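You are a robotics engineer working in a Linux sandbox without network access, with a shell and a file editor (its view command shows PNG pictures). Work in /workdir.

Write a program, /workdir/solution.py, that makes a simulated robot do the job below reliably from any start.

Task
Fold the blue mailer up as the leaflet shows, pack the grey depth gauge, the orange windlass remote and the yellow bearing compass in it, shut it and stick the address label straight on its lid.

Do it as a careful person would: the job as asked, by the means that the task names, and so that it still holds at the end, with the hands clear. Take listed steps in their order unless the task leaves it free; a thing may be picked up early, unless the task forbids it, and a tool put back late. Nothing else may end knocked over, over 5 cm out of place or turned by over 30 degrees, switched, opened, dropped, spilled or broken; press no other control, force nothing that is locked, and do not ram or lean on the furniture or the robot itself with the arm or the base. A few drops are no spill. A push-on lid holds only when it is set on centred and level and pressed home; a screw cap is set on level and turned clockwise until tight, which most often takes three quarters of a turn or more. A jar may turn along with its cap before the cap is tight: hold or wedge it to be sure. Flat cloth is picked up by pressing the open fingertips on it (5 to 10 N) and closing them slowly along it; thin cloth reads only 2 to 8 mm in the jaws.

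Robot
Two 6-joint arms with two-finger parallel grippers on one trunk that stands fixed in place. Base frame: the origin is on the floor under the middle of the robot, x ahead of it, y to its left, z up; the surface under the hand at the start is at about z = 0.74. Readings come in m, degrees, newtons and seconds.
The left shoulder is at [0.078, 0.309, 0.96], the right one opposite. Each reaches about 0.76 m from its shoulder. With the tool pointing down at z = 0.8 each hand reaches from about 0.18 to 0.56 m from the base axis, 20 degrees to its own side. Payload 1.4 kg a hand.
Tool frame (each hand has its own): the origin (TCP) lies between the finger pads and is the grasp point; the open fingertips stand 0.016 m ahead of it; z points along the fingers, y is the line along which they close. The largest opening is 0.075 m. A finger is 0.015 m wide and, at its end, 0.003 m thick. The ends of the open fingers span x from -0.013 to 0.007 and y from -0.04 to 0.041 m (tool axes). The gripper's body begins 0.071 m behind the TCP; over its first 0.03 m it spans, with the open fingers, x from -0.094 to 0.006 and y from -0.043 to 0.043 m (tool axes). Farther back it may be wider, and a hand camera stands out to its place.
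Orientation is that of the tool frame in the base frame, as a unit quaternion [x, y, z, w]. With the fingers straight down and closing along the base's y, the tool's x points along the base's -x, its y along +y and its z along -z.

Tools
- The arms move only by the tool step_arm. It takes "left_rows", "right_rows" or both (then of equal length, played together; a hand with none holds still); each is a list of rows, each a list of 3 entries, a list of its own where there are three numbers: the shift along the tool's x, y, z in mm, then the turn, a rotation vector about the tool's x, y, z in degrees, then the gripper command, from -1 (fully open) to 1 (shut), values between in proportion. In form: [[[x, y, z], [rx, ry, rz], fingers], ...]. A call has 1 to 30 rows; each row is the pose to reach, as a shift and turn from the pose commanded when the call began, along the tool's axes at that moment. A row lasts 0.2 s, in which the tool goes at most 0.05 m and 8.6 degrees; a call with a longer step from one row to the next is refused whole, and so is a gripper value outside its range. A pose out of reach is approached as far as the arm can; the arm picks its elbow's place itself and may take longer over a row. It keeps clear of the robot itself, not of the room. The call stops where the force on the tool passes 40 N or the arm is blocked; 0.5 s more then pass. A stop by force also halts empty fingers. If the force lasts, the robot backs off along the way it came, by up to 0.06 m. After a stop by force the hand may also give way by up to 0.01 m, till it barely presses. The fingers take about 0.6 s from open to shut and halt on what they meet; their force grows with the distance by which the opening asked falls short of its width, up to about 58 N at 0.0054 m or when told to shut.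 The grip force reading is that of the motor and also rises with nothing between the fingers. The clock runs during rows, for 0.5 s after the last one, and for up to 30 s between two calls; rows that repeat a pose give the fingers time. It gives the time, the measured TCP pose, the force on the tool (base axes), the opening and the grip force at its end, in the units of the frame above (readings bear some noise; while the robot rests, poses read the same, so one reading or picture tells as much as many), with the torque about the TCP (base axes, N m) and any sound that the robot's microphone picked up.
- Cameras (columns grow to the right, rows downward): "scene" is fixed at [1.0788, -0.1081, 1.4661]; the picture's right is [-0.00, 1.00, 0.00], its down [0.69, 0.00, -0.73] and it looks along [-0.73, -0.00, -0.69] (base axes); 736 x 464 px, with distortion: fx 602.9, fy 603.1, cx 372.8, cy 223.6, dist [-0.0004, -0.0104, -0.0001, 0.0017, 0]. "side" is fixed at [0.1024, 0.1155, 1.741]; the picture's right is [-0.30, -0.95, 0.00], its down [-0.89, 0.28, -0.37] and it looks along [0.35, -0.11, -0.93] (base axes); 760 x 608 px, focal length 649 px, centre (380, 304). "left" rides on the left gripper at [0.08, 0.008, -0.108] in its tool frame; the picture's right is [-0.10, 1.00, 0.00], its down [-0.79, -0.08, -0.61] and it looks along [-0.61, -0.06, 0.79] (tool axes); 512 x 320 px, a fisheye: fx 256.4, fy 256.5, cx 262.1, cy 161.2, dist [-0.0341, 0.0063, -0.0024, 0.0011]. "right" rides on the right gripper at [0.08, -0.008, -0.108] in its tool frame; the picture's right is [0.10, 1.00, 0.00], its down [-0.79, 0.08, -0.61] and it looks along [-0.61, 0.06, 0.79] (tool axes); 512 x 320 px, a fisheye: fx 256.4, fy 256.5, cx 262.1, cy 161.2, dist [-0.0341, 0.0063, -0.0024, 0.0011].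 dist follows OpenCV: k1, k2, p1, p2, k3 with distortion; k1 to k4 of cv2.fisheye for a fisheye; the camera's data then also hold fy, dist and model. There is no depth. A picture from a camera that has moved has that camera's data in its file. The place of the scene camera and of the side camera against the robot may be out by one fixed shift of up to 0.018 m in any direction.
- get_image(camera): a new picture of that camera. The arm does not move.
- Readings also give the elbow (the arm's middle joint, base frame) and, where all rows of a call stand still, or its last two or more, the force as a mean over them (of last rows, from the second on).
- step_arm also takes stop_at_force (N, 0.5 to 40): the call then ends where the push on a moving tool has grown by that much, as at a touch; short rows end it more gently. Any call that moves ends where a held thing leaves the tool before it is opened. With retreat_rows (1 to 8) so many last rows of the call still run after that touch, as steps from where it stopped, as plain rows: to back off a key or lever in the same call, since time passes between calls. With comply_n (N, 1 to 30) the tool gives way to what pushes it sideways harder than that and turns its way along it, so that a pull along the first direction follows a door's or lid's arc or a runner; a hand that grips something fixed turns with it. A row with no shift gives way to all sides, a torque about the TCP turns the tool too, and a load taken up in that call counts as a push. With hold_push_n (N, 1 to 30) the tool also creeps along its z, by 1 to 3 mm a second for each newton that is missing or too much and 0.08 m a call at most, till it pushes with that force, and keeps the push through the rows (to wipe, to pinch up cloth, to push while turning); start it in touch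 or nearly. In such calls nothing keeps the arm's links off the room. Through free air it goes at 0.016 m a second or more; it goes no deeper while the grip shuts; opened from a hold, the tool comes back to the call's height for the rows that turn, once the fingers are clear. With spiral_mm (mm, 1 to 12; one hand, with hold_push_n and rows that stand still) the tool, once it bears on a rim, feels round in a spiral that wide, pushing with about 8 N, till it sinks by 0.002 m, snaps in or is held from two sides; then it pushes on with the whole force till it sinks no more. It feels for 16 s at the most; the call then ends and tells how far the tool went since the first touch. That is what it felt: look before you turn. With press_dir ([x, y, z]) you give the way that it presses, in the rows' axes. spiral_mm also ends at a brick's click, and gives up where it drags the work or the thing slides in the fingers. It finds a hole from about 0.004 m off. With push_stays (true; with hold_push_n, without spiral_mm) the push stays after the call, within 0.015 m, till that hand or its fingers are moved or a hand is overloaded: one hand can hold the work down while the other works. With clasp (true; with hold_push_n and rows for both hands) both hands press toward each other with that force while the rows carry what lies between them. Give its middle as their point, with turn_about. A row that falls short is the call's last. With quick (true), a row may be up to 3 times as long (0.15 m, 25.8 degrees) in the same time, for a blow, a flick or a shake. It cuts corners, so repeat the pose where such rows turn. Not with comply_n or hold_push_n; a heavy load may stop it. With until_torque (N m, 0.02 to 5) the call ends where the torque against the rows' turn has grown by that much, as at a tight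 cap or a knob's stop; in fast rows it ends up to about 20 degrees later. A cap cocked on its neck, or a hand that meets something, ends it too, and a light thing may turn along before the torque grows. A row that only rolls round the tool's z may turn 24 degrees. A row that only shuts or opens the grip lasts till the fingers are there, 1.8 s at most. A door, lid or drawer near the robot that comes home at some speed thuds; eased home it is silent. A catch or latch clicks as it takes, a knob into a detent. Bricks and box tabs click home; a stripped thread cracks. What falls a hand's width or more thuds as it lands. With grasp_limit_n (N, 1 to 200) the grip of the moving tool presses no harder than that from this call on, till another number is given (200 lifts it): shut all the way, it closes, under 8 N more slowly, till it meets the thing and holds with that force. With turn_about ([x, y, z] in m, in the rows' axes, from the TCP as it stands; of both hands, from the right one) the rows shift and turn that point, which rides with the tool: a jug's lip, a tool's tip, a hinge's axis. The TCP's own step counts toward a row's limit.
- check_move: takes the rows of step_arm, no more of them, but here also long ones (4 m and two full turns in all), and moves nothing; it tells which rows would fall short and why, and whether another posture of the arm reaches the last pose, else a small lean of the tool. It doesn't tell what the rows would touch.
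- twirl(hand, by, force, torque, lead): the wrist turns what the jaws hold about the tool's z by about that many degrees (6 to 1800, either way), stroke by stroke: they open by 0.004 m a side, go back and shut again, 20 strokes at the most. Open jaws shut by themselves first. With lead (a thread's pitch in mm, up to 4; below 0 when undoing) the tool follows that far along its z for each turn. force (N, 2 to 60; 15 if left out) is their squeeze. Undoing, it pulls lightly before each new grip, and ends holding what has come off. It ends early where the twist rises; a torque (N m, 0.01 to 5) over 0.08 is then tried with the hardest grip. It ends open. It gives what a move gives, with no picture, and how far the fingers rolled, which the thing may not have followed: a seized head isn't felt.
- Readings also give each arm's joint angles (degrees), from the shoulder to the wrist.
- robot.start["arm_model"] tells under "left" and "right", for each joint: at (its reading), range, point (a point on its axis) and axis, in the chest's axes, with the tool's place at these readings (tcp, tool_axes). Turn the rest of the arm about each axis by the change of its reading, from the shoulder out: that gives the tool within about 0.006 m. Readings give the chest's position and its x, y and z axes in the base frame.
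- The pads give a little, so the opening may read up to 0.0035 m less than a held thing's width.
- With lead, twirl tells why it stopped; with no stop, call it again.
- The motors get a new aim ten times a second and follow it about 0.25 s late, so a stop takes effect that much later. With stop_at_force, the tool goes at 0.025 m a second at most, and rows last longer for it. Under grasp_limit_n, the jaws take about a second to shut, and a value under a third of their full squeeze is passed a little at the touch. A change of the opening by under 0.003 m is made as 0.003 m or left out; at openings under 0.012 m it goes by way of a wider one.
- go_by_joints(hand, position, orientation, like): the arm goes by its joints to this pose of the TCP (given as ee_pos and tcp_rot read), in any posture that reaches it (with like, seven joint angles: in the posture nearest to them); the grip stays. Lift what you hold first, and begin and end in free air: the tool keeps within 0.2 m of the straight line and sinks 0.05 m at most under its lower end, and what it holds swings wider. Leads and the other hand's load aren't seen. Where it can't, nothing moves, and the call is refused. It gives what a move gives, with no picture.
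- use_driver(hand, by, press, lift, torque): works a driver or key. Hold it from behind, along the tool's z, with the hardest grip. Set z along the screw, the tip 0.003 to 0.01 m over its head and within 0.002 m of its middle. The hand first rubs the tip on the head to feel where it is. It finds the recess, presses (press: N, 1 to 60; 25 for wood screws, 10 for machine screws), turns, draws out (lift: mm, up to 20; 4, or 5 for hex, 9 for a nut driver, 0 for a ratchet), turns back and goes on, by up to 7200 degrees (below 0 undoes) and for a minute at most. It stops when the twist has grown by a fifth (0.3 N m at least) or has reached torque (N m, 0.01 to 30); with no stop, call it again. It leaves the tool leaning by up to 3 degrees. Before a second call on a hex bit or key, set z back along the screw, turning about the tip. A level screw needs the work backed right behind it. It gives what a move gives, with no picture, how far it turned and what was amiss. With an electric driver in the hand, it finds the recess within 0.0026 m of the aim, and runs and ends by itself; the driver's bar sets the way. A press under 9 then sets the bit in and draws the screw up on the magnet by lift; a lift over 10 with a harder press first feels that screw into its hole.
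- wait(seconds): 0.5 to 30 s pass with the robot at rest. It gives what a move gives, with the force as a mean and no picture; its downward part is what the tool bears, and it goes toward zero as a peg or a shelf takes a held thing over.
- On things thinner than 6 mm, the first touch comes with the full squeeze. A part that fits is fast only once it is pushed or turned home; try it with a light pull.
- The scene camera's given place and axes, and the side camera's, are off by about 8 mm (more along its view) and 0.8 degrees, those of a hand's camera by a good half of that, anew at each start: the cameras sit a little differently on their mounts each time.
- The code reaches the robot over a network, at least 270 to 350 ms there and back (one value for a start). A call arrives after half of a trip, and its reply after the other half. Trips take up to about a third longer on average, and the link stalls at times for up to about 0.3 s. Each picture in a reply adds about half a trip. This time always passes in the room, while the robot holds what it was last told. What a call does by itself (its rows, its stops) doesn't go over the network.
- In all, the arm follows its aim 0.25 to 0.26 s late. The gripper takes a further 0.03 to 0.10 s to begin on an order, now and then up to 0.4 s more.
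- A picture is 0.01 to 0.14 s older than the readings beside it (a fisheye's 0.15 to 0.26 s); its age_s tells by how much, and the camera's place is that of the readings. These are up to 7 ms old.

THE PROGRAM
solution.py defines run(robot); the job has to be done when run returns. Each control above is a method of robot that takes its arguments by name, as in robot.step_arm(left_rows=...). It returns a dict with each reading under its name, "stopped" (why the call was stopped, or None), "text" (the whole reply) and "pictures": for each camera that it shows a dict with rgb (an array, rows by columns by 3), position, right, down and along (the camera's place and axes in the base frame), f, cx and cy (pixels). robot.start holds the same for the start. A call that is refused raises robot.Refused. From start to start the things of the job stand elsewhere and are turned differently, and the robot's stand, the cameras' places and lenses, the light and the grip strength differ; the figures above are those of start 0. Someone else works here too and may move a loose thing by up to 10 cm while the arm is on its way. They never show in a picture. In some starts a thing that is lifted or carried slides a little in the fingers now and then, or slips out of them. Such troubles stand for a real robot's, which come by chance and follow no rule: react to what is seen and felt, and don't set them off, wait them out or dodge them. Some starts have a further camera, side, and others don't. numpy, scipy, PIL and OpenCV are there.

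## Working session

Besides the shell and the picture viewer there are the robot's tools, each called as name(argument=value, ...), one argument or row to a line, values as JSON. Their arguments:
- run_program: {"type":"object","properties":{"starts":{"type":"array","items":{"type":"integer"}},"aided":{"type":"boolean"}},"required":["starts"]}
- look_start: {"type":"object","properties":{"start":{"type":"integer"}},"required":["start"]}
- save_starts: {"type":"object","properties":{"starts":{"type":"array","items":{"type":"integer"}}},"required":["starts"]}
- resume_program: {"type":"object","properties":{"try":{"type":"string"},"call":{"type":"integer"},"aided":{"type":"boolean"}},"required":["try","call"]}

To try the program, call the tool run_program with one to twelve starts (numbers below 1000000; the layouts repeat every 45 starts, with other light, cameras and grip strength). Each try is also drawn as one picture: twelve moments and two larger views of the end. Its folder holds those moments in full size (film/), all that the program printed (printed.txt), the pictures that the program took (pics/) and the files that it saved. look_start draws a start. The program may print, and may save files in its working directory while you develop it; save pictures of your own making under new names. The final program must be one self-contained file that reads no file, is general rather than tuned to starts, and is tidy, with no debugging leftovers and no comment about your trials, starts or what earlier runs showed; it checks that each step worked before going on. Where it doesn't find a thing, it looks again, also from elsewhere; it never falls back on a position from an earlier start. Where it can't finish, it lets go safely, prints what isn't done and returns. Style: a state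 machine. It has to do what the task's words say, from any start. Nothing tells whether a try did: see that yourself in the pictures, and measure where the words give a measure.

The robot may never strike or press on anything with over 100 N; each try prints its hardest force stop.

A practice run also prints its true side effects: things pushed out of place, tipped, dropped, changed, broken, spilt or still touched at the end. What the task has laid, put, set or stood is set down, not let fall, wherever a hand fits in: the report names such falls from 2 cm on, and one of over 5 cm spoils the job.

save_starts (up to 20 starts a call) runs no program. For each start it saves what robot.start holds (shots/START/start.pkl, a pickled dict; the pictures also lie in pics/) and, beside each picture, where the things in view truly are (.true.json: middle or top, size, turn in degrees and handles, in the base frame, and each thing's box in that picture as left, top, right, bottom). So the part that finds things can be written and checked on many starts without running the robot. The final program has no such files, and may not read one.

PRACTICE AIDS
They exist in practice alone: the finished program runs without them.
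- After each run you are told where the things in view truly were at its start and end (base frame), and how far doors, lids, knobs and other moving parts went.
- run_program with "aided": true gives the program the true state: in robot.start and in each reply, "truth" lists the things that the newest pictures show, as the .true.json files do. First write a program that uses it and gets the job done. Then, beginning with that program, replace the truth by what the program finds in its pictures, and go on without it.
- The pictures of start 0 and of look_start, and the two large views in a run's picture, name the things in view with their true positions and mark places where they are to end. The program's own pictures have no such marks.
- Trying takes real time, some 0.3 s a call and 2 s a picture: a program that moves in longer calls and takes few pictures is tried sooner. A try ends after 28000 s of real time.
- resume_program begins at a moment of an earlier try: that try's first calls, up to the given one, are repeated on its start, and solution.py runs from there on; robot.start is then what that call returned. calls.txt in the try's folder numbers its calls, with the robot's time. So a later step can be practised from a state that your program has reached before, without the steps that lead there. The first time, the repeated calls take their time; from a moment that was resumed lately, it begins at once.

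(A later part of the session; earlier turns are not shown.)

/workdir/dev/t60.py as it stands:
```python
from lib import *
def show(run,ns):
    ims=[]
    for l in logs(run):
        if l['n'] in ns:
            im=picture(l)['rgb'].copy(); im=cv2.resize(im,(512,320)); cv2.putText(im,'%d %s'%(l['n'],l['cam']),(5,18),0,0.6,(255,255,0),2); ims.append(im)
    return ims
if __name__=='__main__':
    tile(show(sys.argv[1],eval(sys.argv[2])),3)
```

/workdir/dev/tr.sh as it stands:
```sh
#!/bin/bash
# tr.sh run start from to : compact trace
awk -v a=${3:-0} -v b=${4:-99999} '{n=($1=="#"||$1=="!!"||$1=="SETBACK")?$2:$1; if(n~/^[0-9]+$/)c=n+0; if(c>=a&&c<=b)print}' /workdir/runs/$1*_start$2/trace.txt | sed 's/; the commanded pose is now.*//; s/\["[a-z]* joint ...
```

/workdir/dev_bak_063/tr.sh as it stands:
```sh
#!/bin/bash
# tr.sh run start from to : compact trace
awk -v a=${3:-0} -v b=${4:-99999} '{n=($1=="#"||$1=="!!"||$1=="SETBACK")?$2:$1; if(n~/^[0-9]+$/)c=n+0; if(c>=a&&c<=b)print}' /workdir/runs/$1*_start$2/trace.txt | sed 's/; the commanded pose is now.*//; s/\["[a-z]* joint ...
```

View /workdir/v/a.png

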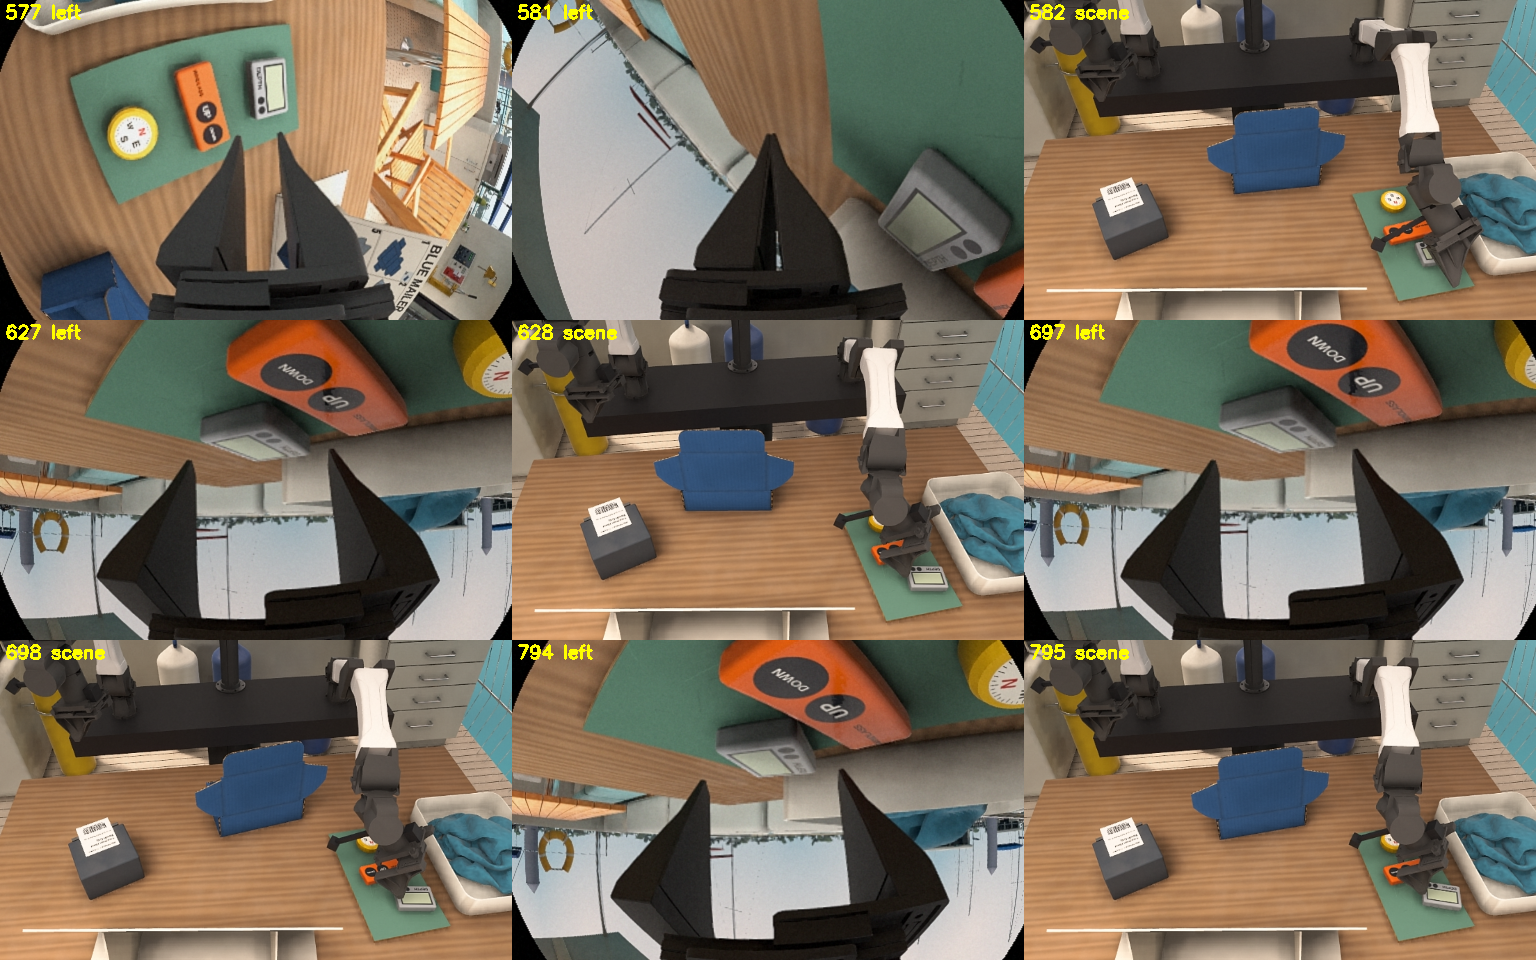

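```bash
cd /workdir/dev; echo == 4; W=150 ./tr.sh 070 4 600 720 | grep -v "look\|station"; echo == 12;  W=150 ./tr.sh 070 12 560 840 | grep -v "look\|station"
```

```text
== 4
 !! 602 None 'heard: click, click']
# 607 lock the walls t1262 cpu143 | Rinner=99 Rtop=80 Linner=97 Ltop=82
# 607 fetch an item t1262 cpu143 | Rinner=99 Rtop=80 Linner=97 Ltop=82
 610 sight gauge True 0.65 (0.690 0.233 86) [0.686, 0.235, 0.758] yaw -95 tilt 0
 choose -0.5 l [-0.015, -45.0, 0.275, -32.0, -8.0] [-0.1 2. 2. -0.5 2. 2. 0.6] 0s
 617 sight gauge True 0.71 (0.667 0.199 82) [0.663, 0.199, 0.758] yaw -97 tilt 0
 SETBACK 617 the grey depth gauge is not where it was fetch_item/approach
# 626 fetch an item t1303 cpu147 | Rinner=99 Rtop=80 Linner=97 Ltop=82
 628 sight gauge True 0.83 (0.667 0.200 84) [0.663, 0.199, 0.758] yaw -97 tilt 0
 choose -0.3 l [0.009, -45.0, 0.228, -29.337, -6.565] [-0.3 2. 2. -0.3 2. 2. 0.9] 1s
 635 sight gauge True 0.64 (0.667 0.196 83) [0.663, 0.199, 0.758] yaw -97 tilt 0
# 640 fetch an item t1331 cpu149 | Rinner=99 Rtop=80 Linner=97 Ltop=82
 642 sight gauge True 0.80 (0.667 0.183 82) [0.661, 0.185, 0.758] yaw -98 tilt 0
 choose -0.3 l [0.007, -45.0, 1.0, -29.381, -6.967] [-0.3 2. 2. -0.3 2. 2. 0.9] 1s
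 649 sight gauge False 0.40 [0.661, 0.185, 0.758] yaw -98 tilt 0
 SETBACK 649 the grey depth gauge is not where it was fetch_item/approach
# 658 fetch an item t1361 cpu153 | Rinner=99 Rtop=80 Linner=97 Ltop=82
 660 sight gauge True 0.79 (0.666 0.187 82) [0.661, 0.185, 0.758] yaw -98 tilt 0
 choose -0.5 l [-0.013, 23.873, 0.485, 30.565, -5.496] [-0.4 2. 2. -0.5 2. 2. 0.8] 1s
 666 sight gauge True 0.66 (0.665 0.183 82) [0.661, 0.185, 0.758] yaw -98 tilt 0
# 671 fetch an item t1387 cpu156 | Rinner=99 Rtop=80 Linner=97 Ltop=82
 673 sight gauge True 0.75 (0.659 0.184 88) [0.655, 0.186, 0.758] yaw -95 tilt 0
 choose -0.3 l [0.01, -31.007, -0.208, 28.244, -6.836] [ 0.1 2. 2. -0.3 2. 2. 1.1] 1s
 680 sight gauge True 0.57 (0.659 0.184 84) [0.655, 0.186, 0.758] yaw -95 tilt 0
# 685 fetch an item t1408 cpu158 | Rinner=99 Rtop=80 Linner=97 Ltop=82
 687 sight gauge True 0.73 (0.659 0.184 86) [0.655, 0.184, 0.758] yaw -95 tilt 0
 choose -0.3 l [-0.011, 22.525, 1.0, 26.671, -5.01] [-0.3 2. 2. -0.3 2. 2. 1.2] 1s
 693 sight gauge True 0.65 (0.659 0.183 85) [0.655, 0.184, 0.758] yaw -95 tilt 0
# 697 fetch an item t1427 cpu159 | Rinner=99 Rtop=80 Linner=97 Ltop=82
 699 sight gauge True 0.82 (0.669 0.159 95) [0.658, 0.163, 0.758] yaw -86 tilt 0
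 choose 0.0 l [-0.002, -39.063, -0.896, 18.172, -8.0] [0.1 2. 2. 0. 0. 2. 2. ] 1s
 choose 0.0 l [-0.015, -41.131, -0.96, 18.774, -8.0, -5.116, 79.043] [0.1 2. 2. 0. 0. 0. 1.9] 2s
 SETBACK 699 there is no room for the hands fetch_item/prepare
# 707 fetch an item t1448 cpu169 | Rinner=99 Rtop=80 Linner=97 Ltop=82
 709 sight gauge True 0.67 (0.662 0.164 94) [0.658, 0.163, 0.758] yaw -86 tilt 0
 choose 0.9 l [-0.01, -40.201, -0.222, 25.362, -7.523] 0s
 choose 0.2 l [-0.015, -42.404, -0.449, 20.561, -5.164, -7.079, 128.683] [0.2 2. 2. 0.3 2. 0.2 1.8] 2s
 choose 1.1 l [-0.038, 0.022, -17.153, -0.281] 2s
 718 grasp l 9.0
== 12
 567 held Louter=87.9 Linner=22.1 l op 0.0 lag 1.8 F [0. 1. 0.] r op 9.0 lag 5.4 F [ 0. -1. 10.]
# 574 lock the walls t1274 cpu169 | fr=88 Louter=88 Linner=15 Rtop=81 Rinner=99
 choose 0.3 l [-0.014, -13.254, 24.359] [2.1 0.3 2. 0.7 2. 0.3] help 1.2 [-0.04, 0.02, -15.07, -0.8] 6s
 choose 1.2 r [-0.042, 0.022, -15.25, -0.526] 2s
 585 grasp r 9.0
 slide True (0.370 -0.055 -0) -> (0.370 -0.056 0)
 choose 0.9 l [0.02, -36.872, 24.147] help 0.9 [-0.03, 0.03, -16.22, -0.46] 6s
 599 grasp r 9.0
 623 held Louter=90.4 Linner=55.4 l op 34.3 lag 2.1 F [-0. 2. 4.] r op 9.0 lag 2.0 F [-1. 1. 11.]
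 !! 630 None 'heard: click, click']
# 635 lock the walls t1388 cpu189 | fr=88 Ltop=84 Linner=96 Rtop=82 Rinner=97
# 635 fetch an item t1388 cpu189 | fr=88 Ltop=84 Linner=96 Rtop=82 Rinner=97
 638 sight gauge True 0.66 (0.633 0.178 83) [0.633, 0.177, 0.758] yaw -94 tilt 0
 choose 0.2 l [-0.0, -45.0, 1.0, -26.931, -3.628] [0.3 2. 2. 0.2 2. 2. 1.2] 1s
 646 sight gauge True 0.55 (0.631 0.186 85) [0.633, 0.177, 0.758] yaw -94 tilt 0
# 651 fetch an item t1423 cpu191 | fr=88 Ltop=84 Linner=96 Rtop=82 Rinner=97
 653 sight gauge True 0.49 (0.615 0.183 67) [0.621, 0.181, 0.758] yaw -103 tilt 0
 choose 0.9 l [-0.013, -45.0, 0.417, -14.215, -0.0] 0s
 choose 0.8 l [-0.01, -37.948, 0.115, -15.482, -0.536, 11.912, -156.894] 1s
 659 sight gauge True 0.72 (0.620 0.185 76) [0.621, 0.181, 0.758] yaw -103 tilt 0
 !! 662 None ["left hand out of reach, approached as far as the arm can: row 1 (row 1: the arm can't take that pose from this posture; short by 0.012 
 SETBACK 662 the arm fell short of a pose fetch_item/approach/settle/play
# 671 fetch an item t1455 cpu194 | Ltop=84 Linner=96 Rtop=82 Rinner=97
 675 sight gauge True 0.92 (0.617 0.180 76) [0.621, 0.181, 0.758] yaw -103 tilt 0
 choose 0.9 l [-0.012, -45.0, 0.926, -23.314, -0.032] 0s
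 choose 0.4 l [-0.0, -44.89, 0.755, -17.824, -2.539, 8.837, -159.93] [0.4 2. 2. 0.4 1.9 0.4 2. ] 2s
 choose 1.2 r [-0.042, 0.022, -14.91, -0.919] 2s
 685 grasp r 9.0
 slide True (0.370 -0.077 1) -> (0.370 -0.077 0)
 choose 0.4 l [0.01, -44.291, 0.603, -17.442, -2.917, 8.438, -51.569] [0.4 2. 2. 0.4 1.9 0.4 2. ] 2s
 698 sight gauge True 0.56 (0.620 0.187 76) [0.621, 0.181, 0.758] yaw -103 tilt 0
 704 grasp l 53.4
# 705 lay the item t1525 cpu203 | Ltop=84 Linner=96 Rtop=82 Rinner=97
 715 grip True 0.56 [-5.3 1. ] -1.0 expected [ 0.38 -0.025 0.839] -0 [0.376, -0.031, 0.846] yaw -174 tilt 15
# 719 fetch an item t1549 cpu205 | Ltop=84 Linner=96 Rtop=82 Rinner=97
 722 sight gauge True 0.79 (0.386 -0.031 4) [0.391, -0.031, 0.752] yaw -175 tilt 0
# 722 fetch an item t1558 cpu205 | Ltop=84 Linner=96 Rtop=82 Rinner=97
 724 sight remote True 0.83 (0.540 0.178 92) [0.543, 0.179, 0.758] yaw -87 tilt 0
 choose 0.9 l [0.016, -15.246, 0.458, -3.654, -0.012] 0s
 choose 0.9 l [-0.019, -21.478, 0.538, -10.056, -0.172, -0.826, -126.372] 1s
 729 sight remote True 0.77 (0.539 0.184 93) [0.543, 0.179, 0.758] yaw -87 tilt 0
 733 grasp l 42.9
# 734 lay the item t1585 cpu207 | Ltop=84 Linner=96 Rtop=82 Rinner=97
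 744 grip True 0.30 [-2.3 -0.1] 1.0 expected [ 0.373 -0.077 0.833] -0 [0.372, -0.076, 0.84] yaw -175 tilt 0
# 748 fetch an item t1610 cpu209 | Ltop=84 Linner=96 Rtop=82 Rinner=97
 751 sight remote True 0.75 (0.373 -0.082 4) [0.379, -0.082, 0.752] yaw -176 tilt 0
# 751 fetch an item t1618 cpu209 | Ltop=84 Linner=96 Rtop=82 Rinner=97
 753 sight compass True 0.90 (0.456 0.183 0) [0.458, 0.181, 0.758] yaw -91 tilt 0
 choose 0.9 l [0.0, -29.203, 0.775, 27.665, 0.004] 0s
 choose 0.6 l [0.0, -43.22, -0.935, 143.297, -1.647, 6.196, 158.184] [3.5 2. 2. 0.6 2. 0.6 2.4] 2s
 757 sight compass True 0.81 (0.463 0.176 0) [0.458, 0.181, 0.758] yaw -91 tilt 0
 762 grasp l 54.2
# 763 lay the item t1642 cpu212 | Ltop=84 Linner=96 Rtop=82 Rinner=97
 !! 764 row 5 (left hand): the held thing left the tool
 SETBACK 764 row 5 (left hand): the held thing left the tool
# 770 lay the item t1649 cpu213 | Ltop=84 Linner=96 Rtop=82 Rinner=97
# 770 fetch an item t1649 cpu213 | Ltop=84 Linner=96 Rtop=82 Rinner=97
 774 sight compass True 0.60 (0.419 0.222 0) [0.421, 0.221, 0.758] yaw -92 tilt 0
 choose 1.0 l [0.0, -34.471, 0.33, 70.215, -0.768] 0s
 choose 0.9 l [0.0, -43.046, -0.798, -123.666, 2.969, 10.037, 162.522] 1s
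 779 sight compass False 0.19 [0.421, 0.221, 0.758] yaw -92 tilt 0
 SETBACK 779 the yellow bearing compass is not where it was fetch_item/approach
# 787 fetch an item t1686 cpu216 | Ltop=84 Linner=96 Rtop=82 Rinner=97
 789 sight compass True 0.62 (0.419 0.222 0) [0.421, 0.221, 0.758] yaw -92 tilt 0
 choose 1.0 l [0.0, -14.337, -0.459, 122.755, -0.895] 0s
 choose 0.9 r [0.0, -43.9, -0.874, -129.391, 0.406, 9.88, 161.741] 2s
 797 sight compass False 0.29 [0.421, 0.221, 0.758] yaw -92 tilt 0
 SETBACK 797 the yellow bearing compass is not where it was fetch_item/approach
# 805 fetch an item t1729 cpu221 | Ltop=84 Linner=96 Rtop=82 Rinner=97
 807 sight compass True 0.63 (0.418 0.223 0) [0.421, 0.221, 0.758] yaw -92 tilt 0
 choose 1.0 l [0.0, -13.248, -0.558, 122.108, -0.829] 0s
 choose 0.9 l [0.0, -44.661, -0.862, -128.281, 5.917, 10.972, 163.05] 1s
 813 sight compass False 0.17 [0.421, 0.221, 0.758] yaw -92 tilt 0
 SETBACK 813 the yellow bearing compass is not where it was fetch_item/approach
# 821 fetch an item t1761 cpu223 | Ltop=84 Linner=96 Rtop=82 Rinner=97
 825 sight compass True 0.55 (0.420 0.222 0) [0.421, 0.221, 0.758] yaw -92 tilt 0
 choose 1.0 l [0.0, -12.866, 1.0, -53.472, 0.814] 0s
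 choose 0.7 l [0.0, -44.448, -0.415, -134.934, -0.566, 8.187, 162.426] 1s
 831 sight compass False 0.19 [0.421, 0.221, 0.758] yaw -92 tilt 0
 SETBACK 831 the yellow bearing compass is not where it was fetch_item/approach
```

```bash
cd /workdir/dev; export OMP_NUM_THREADS=1 OPENBLAS_NUM_THREADS=1; python3 t60.py 070_start12 "[756,757,774,778,779,796]"; cat p25_view.py | sed -n 1,99p
```

```text
# ---------------------------------------------------------------- pictures

COLOURS = {'wood': (0.27, -0.3), 'green': (-0.31, -0.13), 'blue': (-0.4, 0.35), 'teal': (-0.7, 0.12),
           'orange': (0.66, -0.76), 'yellow': (0.17, -1.1), 'grey': (-0.03, -0.02)}
SHADES = list(COLOURS) + ['dark', 'white', 'unseen']


class View:
    """A picture, its lens and the place of its camera."""

    def __init__(self, picture):
        self.rgb = np.asarray(picture['rgb'])
        self.size = np.array(self.rgb.shape[1::-1])
        self.focal = np.array([picture['f'], picture.get('fy') or picture['f']], float)
        self.centre = np.array([picture['cx'], picture['cy']], float)
        self.fisheye = picture.get('model') == 'fisheye'
        self.dist = np.zeros(5) if picture.get('dist') is None else np.array(picture['dist'], float)
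        u, _, vt = np.linalg.svd(np.array([picture['right'], picture['down'], picture['along']], float).T)
        self.pose = frame(u @ vt, picture['position'])
        self.slack = np.zeros((6, 0))
        self.robot = np.zeros((0, 4))
        self.mask = np.zeros(self.rgb.shape[:2], np.uint8)
        self.smooth = cv2.GaussianBlur(self.rgb.astype(np.float32), (0, 0), 0.7)
        red, green, blue = np.moveaxis(self.smooth, 2, 0)
        self.blueness = (blue - red) / (blue + red + 20)
        self.light = np.log(red + green + blue + 30)
        self.shades = None

    @property
    def eye(self):
        return self.pose[:3, 3]

    def lens(self, local):
        """Pixels of points that are given in the camera's own frame."""
        x, y, z = np.moveaxis(local, -1, 0)
        k = self.dist
        if self.fisheye:
            r = np.hypot(x, y) + 1e-12
            t = np.minimum(np.arctan2(r, z), 1.6)
            s = t * (1 + t ** 2 * (k[0] + t ** 2 * (k[1] + t ** 2 * (k[2] + t ** 2 * k[3])))) / r
            x, y = x * s, y * s
        else:
            x, y = x / np.maximum(z, 0.01), y / np.maximum(z, 0.01)
            r2 = np.minimum(x * x + y * y, 1.0)
            s = 1 + r2 * (k[0] + r2 * (k[1] + r2 * k[4]))
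            x, y = (x * s + 2 * k[2] * x * y + k[3] * (r2 + 2 * x * x),
                    y * s + 2 * k[3] * x * y + k[2] * (r2 + 2 * y * y))
        return np.stack([x, y], -1) * self.focal + self.centre

    def project(self, points):
        return self.lens((np.asarray(points, float) - self.eye) @ self.pose[:3, :3])

    def shows(self, pixels, margin=3):
        inside = ((pixels > margin) & (pixels < self.size - 1 - margin)).all(-1)
        x, y = np.moveaxis(np.clip(pixels, 0, self.size - 1).round().astype(int), -1, 0)
        return inside & (self.mask[y, x] == 0)

    def sample(self, image, pixels):
        pixels = pixels.astype(np.float32)
        return cv2.remap(image, pixels[..., 0], pixels[..., 1], cv2.INTER_LINEAR, borderMode=cv2.BORDER_REPLICATE)

    def hidden(self, points):
        """Whether the robot's arms or base stand between the camera and these points."""
        rays = points - self.eye
        length = np.linalg.norm(rays, axis=1)
        rays = rays / length[:, None]
        balls = self.robot[:, :3] - self.eye
        along = rays @ balls.T
        miss = (balls ** 2).sum(1) - along ** 2
        blocked = ((miss < self.robot[:, 3] ** 2) & (along > 0) & (along < length[:, None])).any(1)
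        ends = (np.array([BASE[0] - BASE[1], BASE[0] + BASE[1]]) - self.eye)[:, None] / (rays + 1e-12)
        enter, leave = ends.min(0).max(1), ends.max(0).min(1)
        return blocked | ((enter < leave) & (enter > 0) & (enter < length))

    def classify(self):
        """For each pixel the index of its shade; COLOURS holds the logarithms of red and of blue over green."""
        tint = np.log((self.smooth[..., ::2] + 8) / (self.smooth[..., 1:2] + 8))
        shades = np.argmin([size(tint - colour) for colour in COLOURS.values()], 0)
        grey, level = shades == SHADES.index('grey'), self.smooth.mean(2)
        shades[grey & (level < 125)], shades[grey & (level > 180)] = SHADES.index('dark'), SHADES.index('white')
        unseen, local = self.mask.copy(), (self.robot[:, :3] - self.eye) @ self.pose[:3, :3]
        for centre, radius in zip(local, self.robot[:, 3]):
            if centre[2] > radius:
                cv2.circle(unseen, self.lens(centre).round().astype(int), int(self.focal[0] * radius / size(centre)), 1, -1)
        return np.where(unseen, SHADES.index('unseen'), shades)

    def evidence(self, own, other):
        """For each pixel: 1 where it has one of the own shades, -1 where it has one of the other ones, else 0."""
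        if self.shades is None:
            self.shades = self.classify()
        return np.array([-1 if shade in other else shade in own for shade in SHADES], np.float32)[self.shades]

    def from_above(self, image, height, xs, ys):
        """The image as it lies on a level plane; 0 where the view does not show the plane."""
        grid = vector(xs[:, None], ys, height)
        pixels = self.project(grid)
        return self.sample(image, pixels) * (self.shows(pixels) & ((grid - self.eye) @ self.pose[:3, 2] > 0.02))
```

View /workdir/v/a.png

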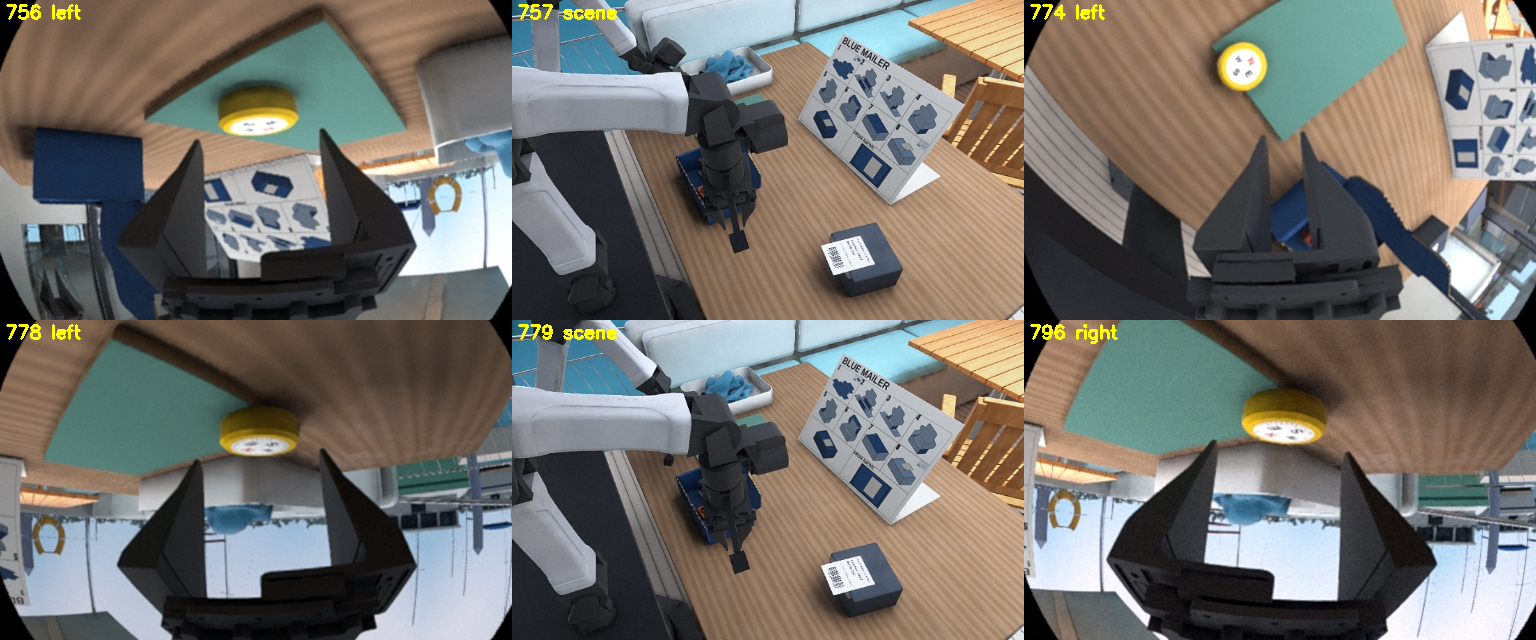

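```bash
cd /workdir/dev; for s in 0 1 4 7 8 9 10 12; do echo "== $s"; W=130 ./tr.sh 070 $s | awk '/fetch an item/{f=1} /fold the lid flaps/{f=0} f' | grep -B3 -A3 "grasp [lr] [45][0-9]\.[0-9]" | grep "choose\|grasp\|grip\|!!" | sed 's/expected.*\] \(-\?[0-9]*\) \[/[/; s/\] \[[-0-9. ]*\] [0-9]s/]/' | cut -c1-100; done
```

```text
== 0
 choose 0.9 l [-0.002, -37.232, 0.972, -16.984, -0.001] 0s
 choose 0.9 l [-0.01, -31.586, 0.487, -16.918, -0.12, 11.71, -154.089] 1s
 566 grasp l 57.0
 575 grip True 0.33 [0.9 0.9] 0.8 [0.379, -0.005, 0.848] yaw -169 tilt 12
 choose 0.9 l [0.02, -8.039, -0.986, -0.666, 0.009] 0s
 choose 0.8 l [-0.02, -18.974, 0.87, -0.054, 0.394, 5.153, -110.33] 1s
 596 grasp l 41.6
 608 grip True 0.35 [1.3 0.4] 1.0 [0.373, -0.059, 0.843] yaw 179 tilt 1
 choose 0.9 l [0.0, -29.364, -0.112, 178.222, 0.001] 0s
 choose 0.8 l [0.0, -43.235, 0.095, 11.527, 0.063, -8.866, -20.092] 1s
 627 grasp l 54.8
 634 grip True 0.53 [-0.1 1. ] 0.0 [0.37, -0.108, 0.845] yaw -129 tilt 9
== 1
 choose 0.4 l [0.013, -45.0, 0.911, -19.75, -2.845, 8.635, -27.681]
 586 grasp l 52.5
 595 grip True 0.46 [15.1 0.5] 0.7 [0.378, 0.071, 0.85] yaw -177 tilt 15
 choose 0.9 l [0.02, -20.441, 0.457, -1.049, -0.003] 0s
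 choose 0.9 l [-0.017, -24.869, 0.721, -5.031, 0.026, 0.798, -31.492] 1s
 616 grasp l 42.0
 625 grip True 0.46 [-4.3 0.7] 1.0 [0.368, 0.02, 0.846] yaw -178 tilt 0
 choose 0.9 l [0.0, -17.142, 0.512, 54.503, 0.04] 0s
 choose 0.7 l [0.0, -42.588, 1.0, -5.433, -0.9, -8.24, -18.015] 1s
 642 grasp l 55.0
 653 grip True 0.44 [-0.3 -0.6] -0.0 [0.372, -0.032, 0.845] yaw -107 tilt 9
== 4
 choose 0.2 l [-0.013, -41.922, -0.503, 21.438, -5.088, -6.785, 36.24]
 735 grasp l 52.7
 746 grip True 0.38 [-2.4 -0.8] -0.1 [0.398, 0.061, 0.844] yaw -23 tilt 7
 choose 0.5 l [-0.02, 7.732, 0.436, 8.444, -2.576]
 choose 0.8 l [-0.004, -40.988, 0.385, -26.384, -0.345, -0.025, -136.063] 1s
 766 grasp l 41.5
 778 grip True 0.31 [10.5 0.1] 0.4 [0.374, 0.015, 0.84] yaw 162 tilt 1
 choose 0.9 l [0.0, -27.528, -1.0, -148.638, 0.0] 0s
 choose 0.8 l [0.0, -43.468, 0.276, 9.605, -0.24, -8.982, -19.279] 1s
 797 grasp l 54.2
 805 grip True 0.51 [-2.9 0.2] -0.0 [0.35, -0.031, 0.846] yaw -140 tilt 9
== 7
 choose 0.9 l [0.013, -45.0, 0.586, -9.375, 0.014] 0s
 choose 0.9 l [-0.007, -33.712, 0.11, -12.079, -0.132, 12.0, -177.363] 1s
 587 grasp l 54.4
 593 grip True 0.65 [-0.8 1. ] 0.6 [0.386, 0.059, 0.846] yaw -170 tilt 12
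 choose 0.9 l [-0.008, -27.205, 0.761, -0.014, 0.0] 0s
 choose 0.9 l [-0.006, -31.497, 0.8, 0.219, 0.011, -0.077, -128.191] 1s
 610 grasp l 41.2
 620 grip True 0.55 [3. 1.] 1.0 [0.381, 0.009, 0.841] yaw -178 tilt 0
 choose 0.9 l [0.0, -28.999, 0.676, 42.958, -0.004] 0s
 choose 0.8 l [0.0, -42.977, 0.893, 4.384, -0.324, -8.68, -22.038] 1s
 636 grasp l 54.6
 647 grip True 0.37 [0.2 0.5] -0.0 [0.382, -0.041, 0.846] yaw -125 tilt 9
== 8
 choose 0.1 l [0.015, -37.386, 0.398, -22.816, -2.019, 6.328, -171.819]
 621 grasp l 55.4
 631 grip True 0.41 [-13. 0.6] 0.9 [0.349, -0.044, 0.841] yaw -152 tilt 7
 choose 0.9 l [-0.01, -27.186, 0.996, -0.238, 0.014] 0s
 choose 0.9 l [-0.015, -26.856, 0.389, 0.308, 0.007, 0.285, -113.709] 1s
 648 grasp l 41.8
 660 grip True 0.53 [ 6.2 -0.2] 0.4 [0.363, -0.09, 0.843] yaw -159 tilt 1
 choose 0.9 l [0.0, -28.45, -0.166, -121.685, -0.002] 0s
 choose 0.8 l [0.0, -42.739, -0.8, -116.929, -0.102, 8.804, 159.106] 1s
 677 grasp l 55.0
 689 grip True 0.48 [-3.4 0.8] 0.0 [0.38, -0.137, 0.852] yaw -158 tilt 10
== 9
 choose 0.9 l [-0.002, -29.75, 0.267, -8.805, -0.077] 0s
 choose 0.8 l [-0.006, -30.982, 1.0, -8.513, -0.215, 11.484, -114.244] 1s
 1030 grasp l 54.5
 1041 grip True 0.67 [ 1.3 -0.1] 0.9 [0.373, 0.045, 0.847] yaw 180 tilt 12
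 choose 0.9 l [-0.005, -13.503, 1.0, 1.396, -0.001] 0s
 choose 0.6 l [-0.016, -20.119, 0.614, 1.187, 1.682, -3.861, -59.466]
 1058 grasp l 41.5
 1068 grip True 0.53 [-3.4 0.1] 1.0 [0.364, -0.005, 0.843] yaw 178 tilt 2
 choose 0.9 l [0.0, -30.011, 1.0, -6.886, 0.0] 0s
 choose 0.5 l [0.0, -27.139, -0.395, 180.0, 0.214, -6.944, 94.811]
 1086 grasp l 54.8
 !! 1087 row 4 (left hand): the held thing left the tool
 choose 0.9 l [0.0, -28.069, 0.696, -32.717, -0.001] 0s
 choose 0.8 r [0.0, -42.288, -0.413, -130.865, 0.517, 8.26, 159.673] 2s
 1112 grasp r 54.2
 1120 grip True 0.53 [-3. -0.9] -0.0 [0.368, -0.055, 0.846] yaw -167 tilt 9
== 10
 choose 0.9 l [0.014, -39.698, 0.03, -9.582, -0.005] 0s
 choose 0.8 l [0.002, -34.689, 0.039, -9.746, 0.13, 11.52, -177.254] 1s
 548 grasp l 54.4
 555 grip True 0.70 [ 2.8 -0.7] 0.3 [0.37, 0.047, 0.847] yaw -171 tilt 12
 choose 0.9 l [0.02, -8.132, -0.402, -1.522, -0.0] 0s
 choose 0.9 l [-0.013, -24.805, 0.937, -5.862, 0.007, 0.133, -95.688] 1s
 571 grasp l 42.6
 579 grip True 0.35 [6.4 0.7] 1.0 [0.367, 0.001, 0.843] yaw -175 tilt 0
 choose 0.9 l [0.0, -27.731, -0.473, -173.072, 0.001] 0s
 choose 0.7 l [0.0, -43.419, -0.863, -169.155, 0.379, 8.116, 157.623] 1s
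 599 grasp l 54.6
 607 grip True 0.44 [-15.5 0.7] -0.0 [0.373, -0.052, 0.85] yaw -119 tilt 9
== 12
 choose 0.4 l [0.01, -44.291, 0.603, -17.442, -2.917, 8.438, -51.569]
 704 grasp l 53.4
 715 grip True 0.56 [-5.3 1. ] -1.0 [0.376, -0.031, 0.846] yaw -174 tilt 15
 choose 0.9 l [0.016, -15.246, 0.458, -3.654, -0.012] 0s
 choose 0.9 l [-0.019, -21.478, 0.538, -10.056, -0.172, -0.826, -126.372] 1s
 733 grasp l 42.9
 744 grip True 0.30 [-2.3 -0.1] 1.0 [0.372, -0.076, 0.84] yaw -175 tilt 0
 choose 0.9 l [0.0, -29.203, 0.775, 27.665, 0.004] 0s
 choose 0.6 l [0.0, -43.22, -0.935, 143.297, -1.647, 6.196, 158.184]
 762 grasp l 54.2
 !! 764 row 5 (left hand): the held thing left the tool
```

```bash
cd /workdir/dev; W=175 ./tr.sh 070 2 440 1010 | grep -v " grasp \| station" | sed 's/choose \([-0-9.]*\) \([lr]\) \(\[[^]]*\]\).*help \([-0-9.]*\).*/choose \1 \2 \3 h\4/'
```

```text
 442 look rs q0.75 (0.391 -0.130 -11) | Rwing 3/0
 452 look ls q0.80 (0.392 -0.130 -11) | Rwing 3/0
 468 held fr=150.0 LfrE=-41.0 RfrE=-1.2 l op 0.0 lag 3.6 F [-5. 1. 9.] r op 69.8 lag 3.6 F [ 1. 2. 20.]
 472 look ls q0.81 (0.392 -0.131 -11) fr=89 LfrE=-21 RfrE=-14? | Rwing 4/0 RfrE -14/-21
 474 look lsl q0.79 (0.391 -0.131 -11) fr=90 LfrE=-21 RfrE=-20 | Rwing 4/0
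# 474 fold the front t1013 cpu176 | RbkE=88 bk=41 lid=-4 Rinner=12 RfrE=-21 Linner=18 LbkE=87 LfrE=-21
# 474 fold the ears t1013 cpu176 | RbkE=88 bk=41 lid=-4 Rinner=12 RfrE=-21 Linner=18 LbkE=87 LfrE=-21
 choose 0.5 r [-0.112, 0.032, -69.873, 0.257] h1.6
 482 look ls q0.74 (0.391 -0.132 -11) | Rwing 4/0
 495 look rs q0.78 (0.390 -0.132 -11) | Rwing 4/0
 504 held RfrE=146.5 l op 40.0 lag 3.6 F [ 0. 1. 15.] r op 2.2 lag 2.1 F [ 0. 1. -0.]
 508 look rs q0.76 (0.391 -0.131 -11) RfrE=87? | Rwing 4/0
 510 look rsr q0.80 (0.391 -0.133 -11) RfrE=83 | Rwing 4/0
# 510 fold the ears t1092 cpu183 | RbkE=88 bk=41 lid=-4 Rinner=12 RfrE=85 Linner=18 LbkE=87 LfrE=-21
 choose -0.4 r [-0.106, 0.034, 102.109, -0.598] h-0.4
 choose 1.8 r [0.095, 0.04, 16.053, 0.238] 2s
 515 look rs q0.81 (0.391 -0.132 -11) | Rwing 4/0
 525 look rs q0.77 (0.385 -0.111 -35) | Rwing 4/0
 slide True (0.382 -0.111 -35) -> (0.385 -0.111 -35)
 choose 0.9 l [-0.102, 0.043, 94.827, -0.471] h1.6
 531 look rs q0.70 (0.382 -0.111 -36) | Rwing 3/0
 539 look ls q0.74 (0.384 -0.111 -36) | Rwing 3/0
 548 held LfrE=146.3 l op 2.5 lag 1.1 F [ 0. 0. -0.] r op 46.5 lag 2.6 F [-1. 1. 14.]
 552 look ls q0.70 (0.385 -0.111 -35) LfrE=82? | Rwing 3/0
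 554 look lsl q0.69 (0.384 -0.111 -36) LfrE=88 | Rwing 3/0
# 554 fold the ears t1200 cpu205 | RbkE=87 bk=41 lid=-4 Rinner=12 RfrE=85 Linner=18 LbkE=87 LfrE=87
# 554 lock the walls t1200 cpu205 | RbkE=87 bk=41 lid=-4 Rinner=12 RfrE=85 Linner=18 LbkE=87 LfrE=87
# 554 hoist the back t1200 cpu205 | RbkE=87 bk=41 lid=-4 Rinner=12 RfrE=85 Linner=18 LbkE=87 LfrE=87
 choose 0.6 r [0.108, 0.023, 38.926, 0.414] h1.7
 560 look ls q0.75 (0.384 -0.110 -36) | Rwing 3/0
 571 look rs q0.74 (0.385 -0.111 -35) | Rwing 3/0
 581 look ls q0.81 (0.384 -0.111 -36) | RbkE 88/95 bk 91/41 Rwing 3/0
# 581 lock the walls t1250 cpu212 | RbkE=95 bk=41 lid=-4 Rinner=12 RfrE=85 Linner=18 LbkE=87 LfrE=87
 588 look ls q0.75 (0.383 -0.113 -36) | RbkE 88/95 Rwing 3/0
 597 held Louter=81.7 Linner=33.0 l op 0.0 lag 3.2 F [ 2. -0. 0.] r op 2.0 lag 2.5 F [-2. 0. 9.]
 600 look ls q0.66 (0.383 -0.111 -36) Louter=43? Linner=21? | RbkE 88/95 Rwing 3/0 Louter 45/82
 602 look lsl q0.69 (0.382 -0.112 -36) Louter=42 Linner=23 | RbkE 88/95 Rwing 3/0 fr 93/90 Linner 23/20 Louter 42/82
# 602 lock the walls t1292 cpu217 | RbkE=95 bk=92 lid=-4 Rinner=12 RfrE=85 Linner=20 LbkE=87 Lwing=-2 Louter=82
 606 look ls q0.65 (0.382 -0.114 -35) | RbkE 88/95 Rwing 3/0 fr 93/90
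 632 held Louter=90.4 Linner=139.5 l op 34.5 lag 8.3 F [-1. 2. 2.] r op 2.0 lag 2.1 F [-1. -0. 9.]
 !! 636 row 2 (left hand): the held thing left the tool
 645 look ls q0.74 (0.384 -0.110 -35) Louter=52 Linner=34? | RbkE 88/96 Rwing 3/0 Linner 98/84
 648 look lsl q0.77 (0.385 -0.113 -36) Louter=51 Linner=35 | RbkE 89/96 Rwing 3/0 Linner 35/84
# 648 lock the walls t1368 cpu226 | RbkE=96 lid=-5 Rinner=12 RfrE=85 Linner=84 LbkE=88 Lwing=-2 Ltop=32 Louter=52 LfrE=87
 651 look ls q0.66 (0.384 -0.114 -35) | RbkE 89/97 Rwing 3/0 Linner 64/84
 676 held Louter=90.3 Linner=112.8 l op 32.5 lag 3.6 F [1. 2. 2.] r op 2.0 lag 2.7 F [-2. -0. 10.]
 689 look ls q0.75 (0.384 -0.111 -35) Louter=52 Linner=34? | RbkE 89/97 Rwing 3/0 Linner 98/84
 691 look lsl q0.72 (0.384 -0.113 -35) Louter=51 Linner=36 | RbkE 89/97 Rwing 3/0 Linner 36/84
# 691 lock the walls t1440 cpu236 | RbkE=97 lid=-5 Rinner=12 RfrE=85 Linner=84 LbkE=88 Ltop=32 Louter=52 LfrE=87
 697 look ls q0.70 (0.384 -0.114 -34) | RbkE 89/97 Rwing 3/0 Linner 64/84
 721 held Louter=90.2 Linner=113.0 l op 34.0 lag 3.2 F [-0. 3. 2.] r op 2.0 lag 3.0 F [ 0. 0. 10.]
 !! 730 row 2 (left hand): the force on the tool passed its limit at 40 N
 SETBACK 730 row 2 (left hand): the force on the tool passed its limit at 40 N
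 737 look ls q0.77 (0.381 -0.115 -34) Louter=49 Linner=64? | RbkE 89/98 Rwing 3/0 Linner 64/113 LbkE 86/90 Louter 49/90
 739 look ls q0.82 (0.381 -0.115 -34) Louter=49 Linner=62? | RbkE 89/98 Rwing 3/0 fr 92/90 Linner 64/113 LbkE 86/90 Louter 49/90
 741 look lsl q0.78 (0.382 -0.114 -34) Louter=49 Linner=65? | RbkE 89/98 Rwing 3/0 fr 92/90 Linner 64/113 LbkE 86/90 Louter 49/90
 743 look lsll q0.81 (0.383 -0.114 -34) Louter=51 Linner=66? | RbkE 89/98 Rwing 3/0 Linner 64/84 LbkE 86/90
 745 look lslll q0.79 (0.383 -0.114 -34) Louter=52 Linner=66? | RbkE 89/98 Rwing 3/0 Linner 64/84 LbkE 86/90
# 745 lock the walls t1544 cpu255 | RbkE=98 bk=92 lid=-4 Rinner=13 RfrE=85 Linner=84 Ltop=32 Louter=52 LfrE=87
 750 look ls q0.69 (0.382 -0.113 -33) | RbkE 89/98 Rwing 3/0 fr 92/90 Linner 65/84 LbkE 86/90
 !! 776 row 1 (left hand): the held thing left the tool
 783 held Louter=89.2 Linner=114.6 l op 34.0 lag 10.3 F [ 0. 2. -0.] r op 2.0 lag 0.8 F [-1. -2. 8.]
 795 look ls q0.77 (0.381 -0.112 -34) Louter=52 Linner=35? | RbkE 90/98 Rwing 3/0 Linner 98/84
 798 look lsl q0.73 (0.380 -0.114 -34) Louter=49 Linner=33? | RbkE 90/98 Rwing 3/0 Linner 98/84
 800 look lsll q0.70 (0.380 -0.114 -34) Louter=51 Linner=35 | RbkE 90/98 Rwing 3/0 RfrE 82/85 fr 92/90 Linner 35/84
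# 800 lock the walls t1636 cpu268 | RbkE=98 lid=-4 Rinner=13 RfrE=85 Linner=84 LbkE=88 Ltop=33 Louter=52 LfrE=87
 803 look ls q0.69 (0.380 -0.115 -33) | RbkE 90/98 Rwing 3/0 RfrE 82/85 fr 92/90 Linner 64/84
 829 held Louter=90.3 Linner=111.6 l op 34.0 lag 3.5 F [1. 2. 3.] r op 2.0 lag 1.9 F [-0. -1. 9.]
 841 look ls q0.70 (0.377 -0.111 -32) Louter=53 Linner=38? | RbkE 90/100 Rwing 3/0 RfrE 82/85 Linner 98/84
 843 look lsl q0.77 (0.377 -0.113 -32) Louter=52 Linner=35 | RbkE 90/100 Rwing 3/0 RfrE 82/85 Linner 35/84
# 843 lock the walls t1705 cpu278 | RbkE=100 lid=-4 Rinner=13 RfrE=85 Linner=84 LbkE=88 Ltop=33 Louter=52 LfrE=87
 849 look ls q0.74 (0.377 -0.114 -32) | RbkE 90/100 Rwing 3/0 RfrE 82/85 fr 92/90 Linner 64/84
 877 held Louter=89.3 Linner=124.1 l op 34.3 lag 2.4 F [-0. 1. 2.] r op 2.0 lag 2.6 F [-1. -2. 9.]
 887 look ls q0.72 (0.378 -0.111 -33) Louter=53 Linner=32? | RbkE 90/100 Rwing 3/0 RfrE 82/85 fr 92/90 Linner 98/84 LbkE 85/88
 889 look lsl q0.73 (0.378 -0.113 -33) Louter=52 Linner=34? | RbkE 90/100 Rwing 3/0 RfrE 82/85 Linner 98/84 LbkE 85/88
 891 look lsll q0.80 (0.378 -0.114 -33) Louter=51 Linner=34 | RbkE 90/99 Rwing 3/0 RfrE 82/85 Linner 34/84 LbkE 85/88
# 891 lock the walls t1787 cpu291 | RbkE=99 lid=-5 Rinner=13 RfrE=85 Linner=84 LbkE=88 Ltop=32 Louter=52 LfrE=87
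 896 look ls q0.69 (0.377 -0.114 -32) | RbkE 90/99 Rwing 3/0 RfrE 82/85 fr 92/90 Linner 63/84 LbkE 85/88
 920 held Louter=90.2 Linner=113.0 l op 33.8 lag 3.4 F [2. 2. 2.] r op 2.0 lag 2.4 F [-1. -2. 9.]
 !! 929 row 2 (left hand): the force on the tool passed its limit at 40 N
 SETBACK 929 row 2 (left hand): the force on the tool passed its limit at 40 N
 936 look ls q0.82 (0.376 -0.114 -31) Louter=48 Linner=64? | RbkE 90/100 Rwing 3/0 RfrE 82/85 Linner 63/84 LbkE 85/90 Louter 48/90
 938 look ls q0.81 (0.376 -0.114 -31) Louter=48 Linner=64? | RbkE 91/100 Rwing 3/0 RfrE 82/85 Linner 63/84 LbkE 85/90 Louter 48/90
 940 look lsl q0.75 (0.376 -0.114 -31) Louter=48? Linner=65? | RbkE 91/100 Rwing 3/0 RfrE 82/85 Linner 63/84 LbkE 85/90 Louter 48/52
 942 look lsll q0.73 (0.376 -0.113 -31) Louter=51? Linner=64? | RbkE 91/100 Rwing 3/0 RfrE 82/85 Linner 63/84 LbkE 85/90 Louter 48/52
 944 look lslll q0.75 (0.376 -0.114 -32) Louter=51? Linner=65 | RbkE 91/100 Rwing 3/0 RfrE 82/85 Linner 65/84 LbkE 85/90 Louter 48/52
# 944 lock the walls t1885 cpu310 | RbkE=100 lid=-4 Rinner=13 RfrE=85 Linner=84 Ltop=32 Louter=52 LfrE=87
 948 look ls q0.74 (0.377 -0.113 -31) | RbkE 91/100 Rwing 3/0 RfrE 82/85 Linner 64/84 LbkE 86/90
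 977 held Louter=90.3 Linner=113.3 l op 33.8 lag 2.8 F [1. 1. 2.] r op 2.0 lag 0.8 F [-2. -0. 10.]
 987 look ls q0.66 (0.376 -0.110 -31) Louter=52 Linner=34? | RbkE 91/101 Rwing 3/0 lid -2/-4 RfrE 81/85 Linner 98/84 LbkE 85/88
 989 look lsl q0.71 (0.376 -0.112 -31) Louter=51 Linner=34 | RbkE 91/101 Rwing 3/0 lid -2/-4 RfrE 81/85 Linner 34/84 LbkE 85/88
# 989 lock the walls t1958 cpu320 | RbkE=101 lid=-4 Rinner=13 RfrE=85 Linner=84 LbkE=88 Ltop=32 Louter=52 LfrE=87
 995 look ls q0.65 (0.376 -0.113 -30) | RbkE 91/101 Rwing 3/0 RfrE 81/85 Linner 64/84 LbkE 85/88
```

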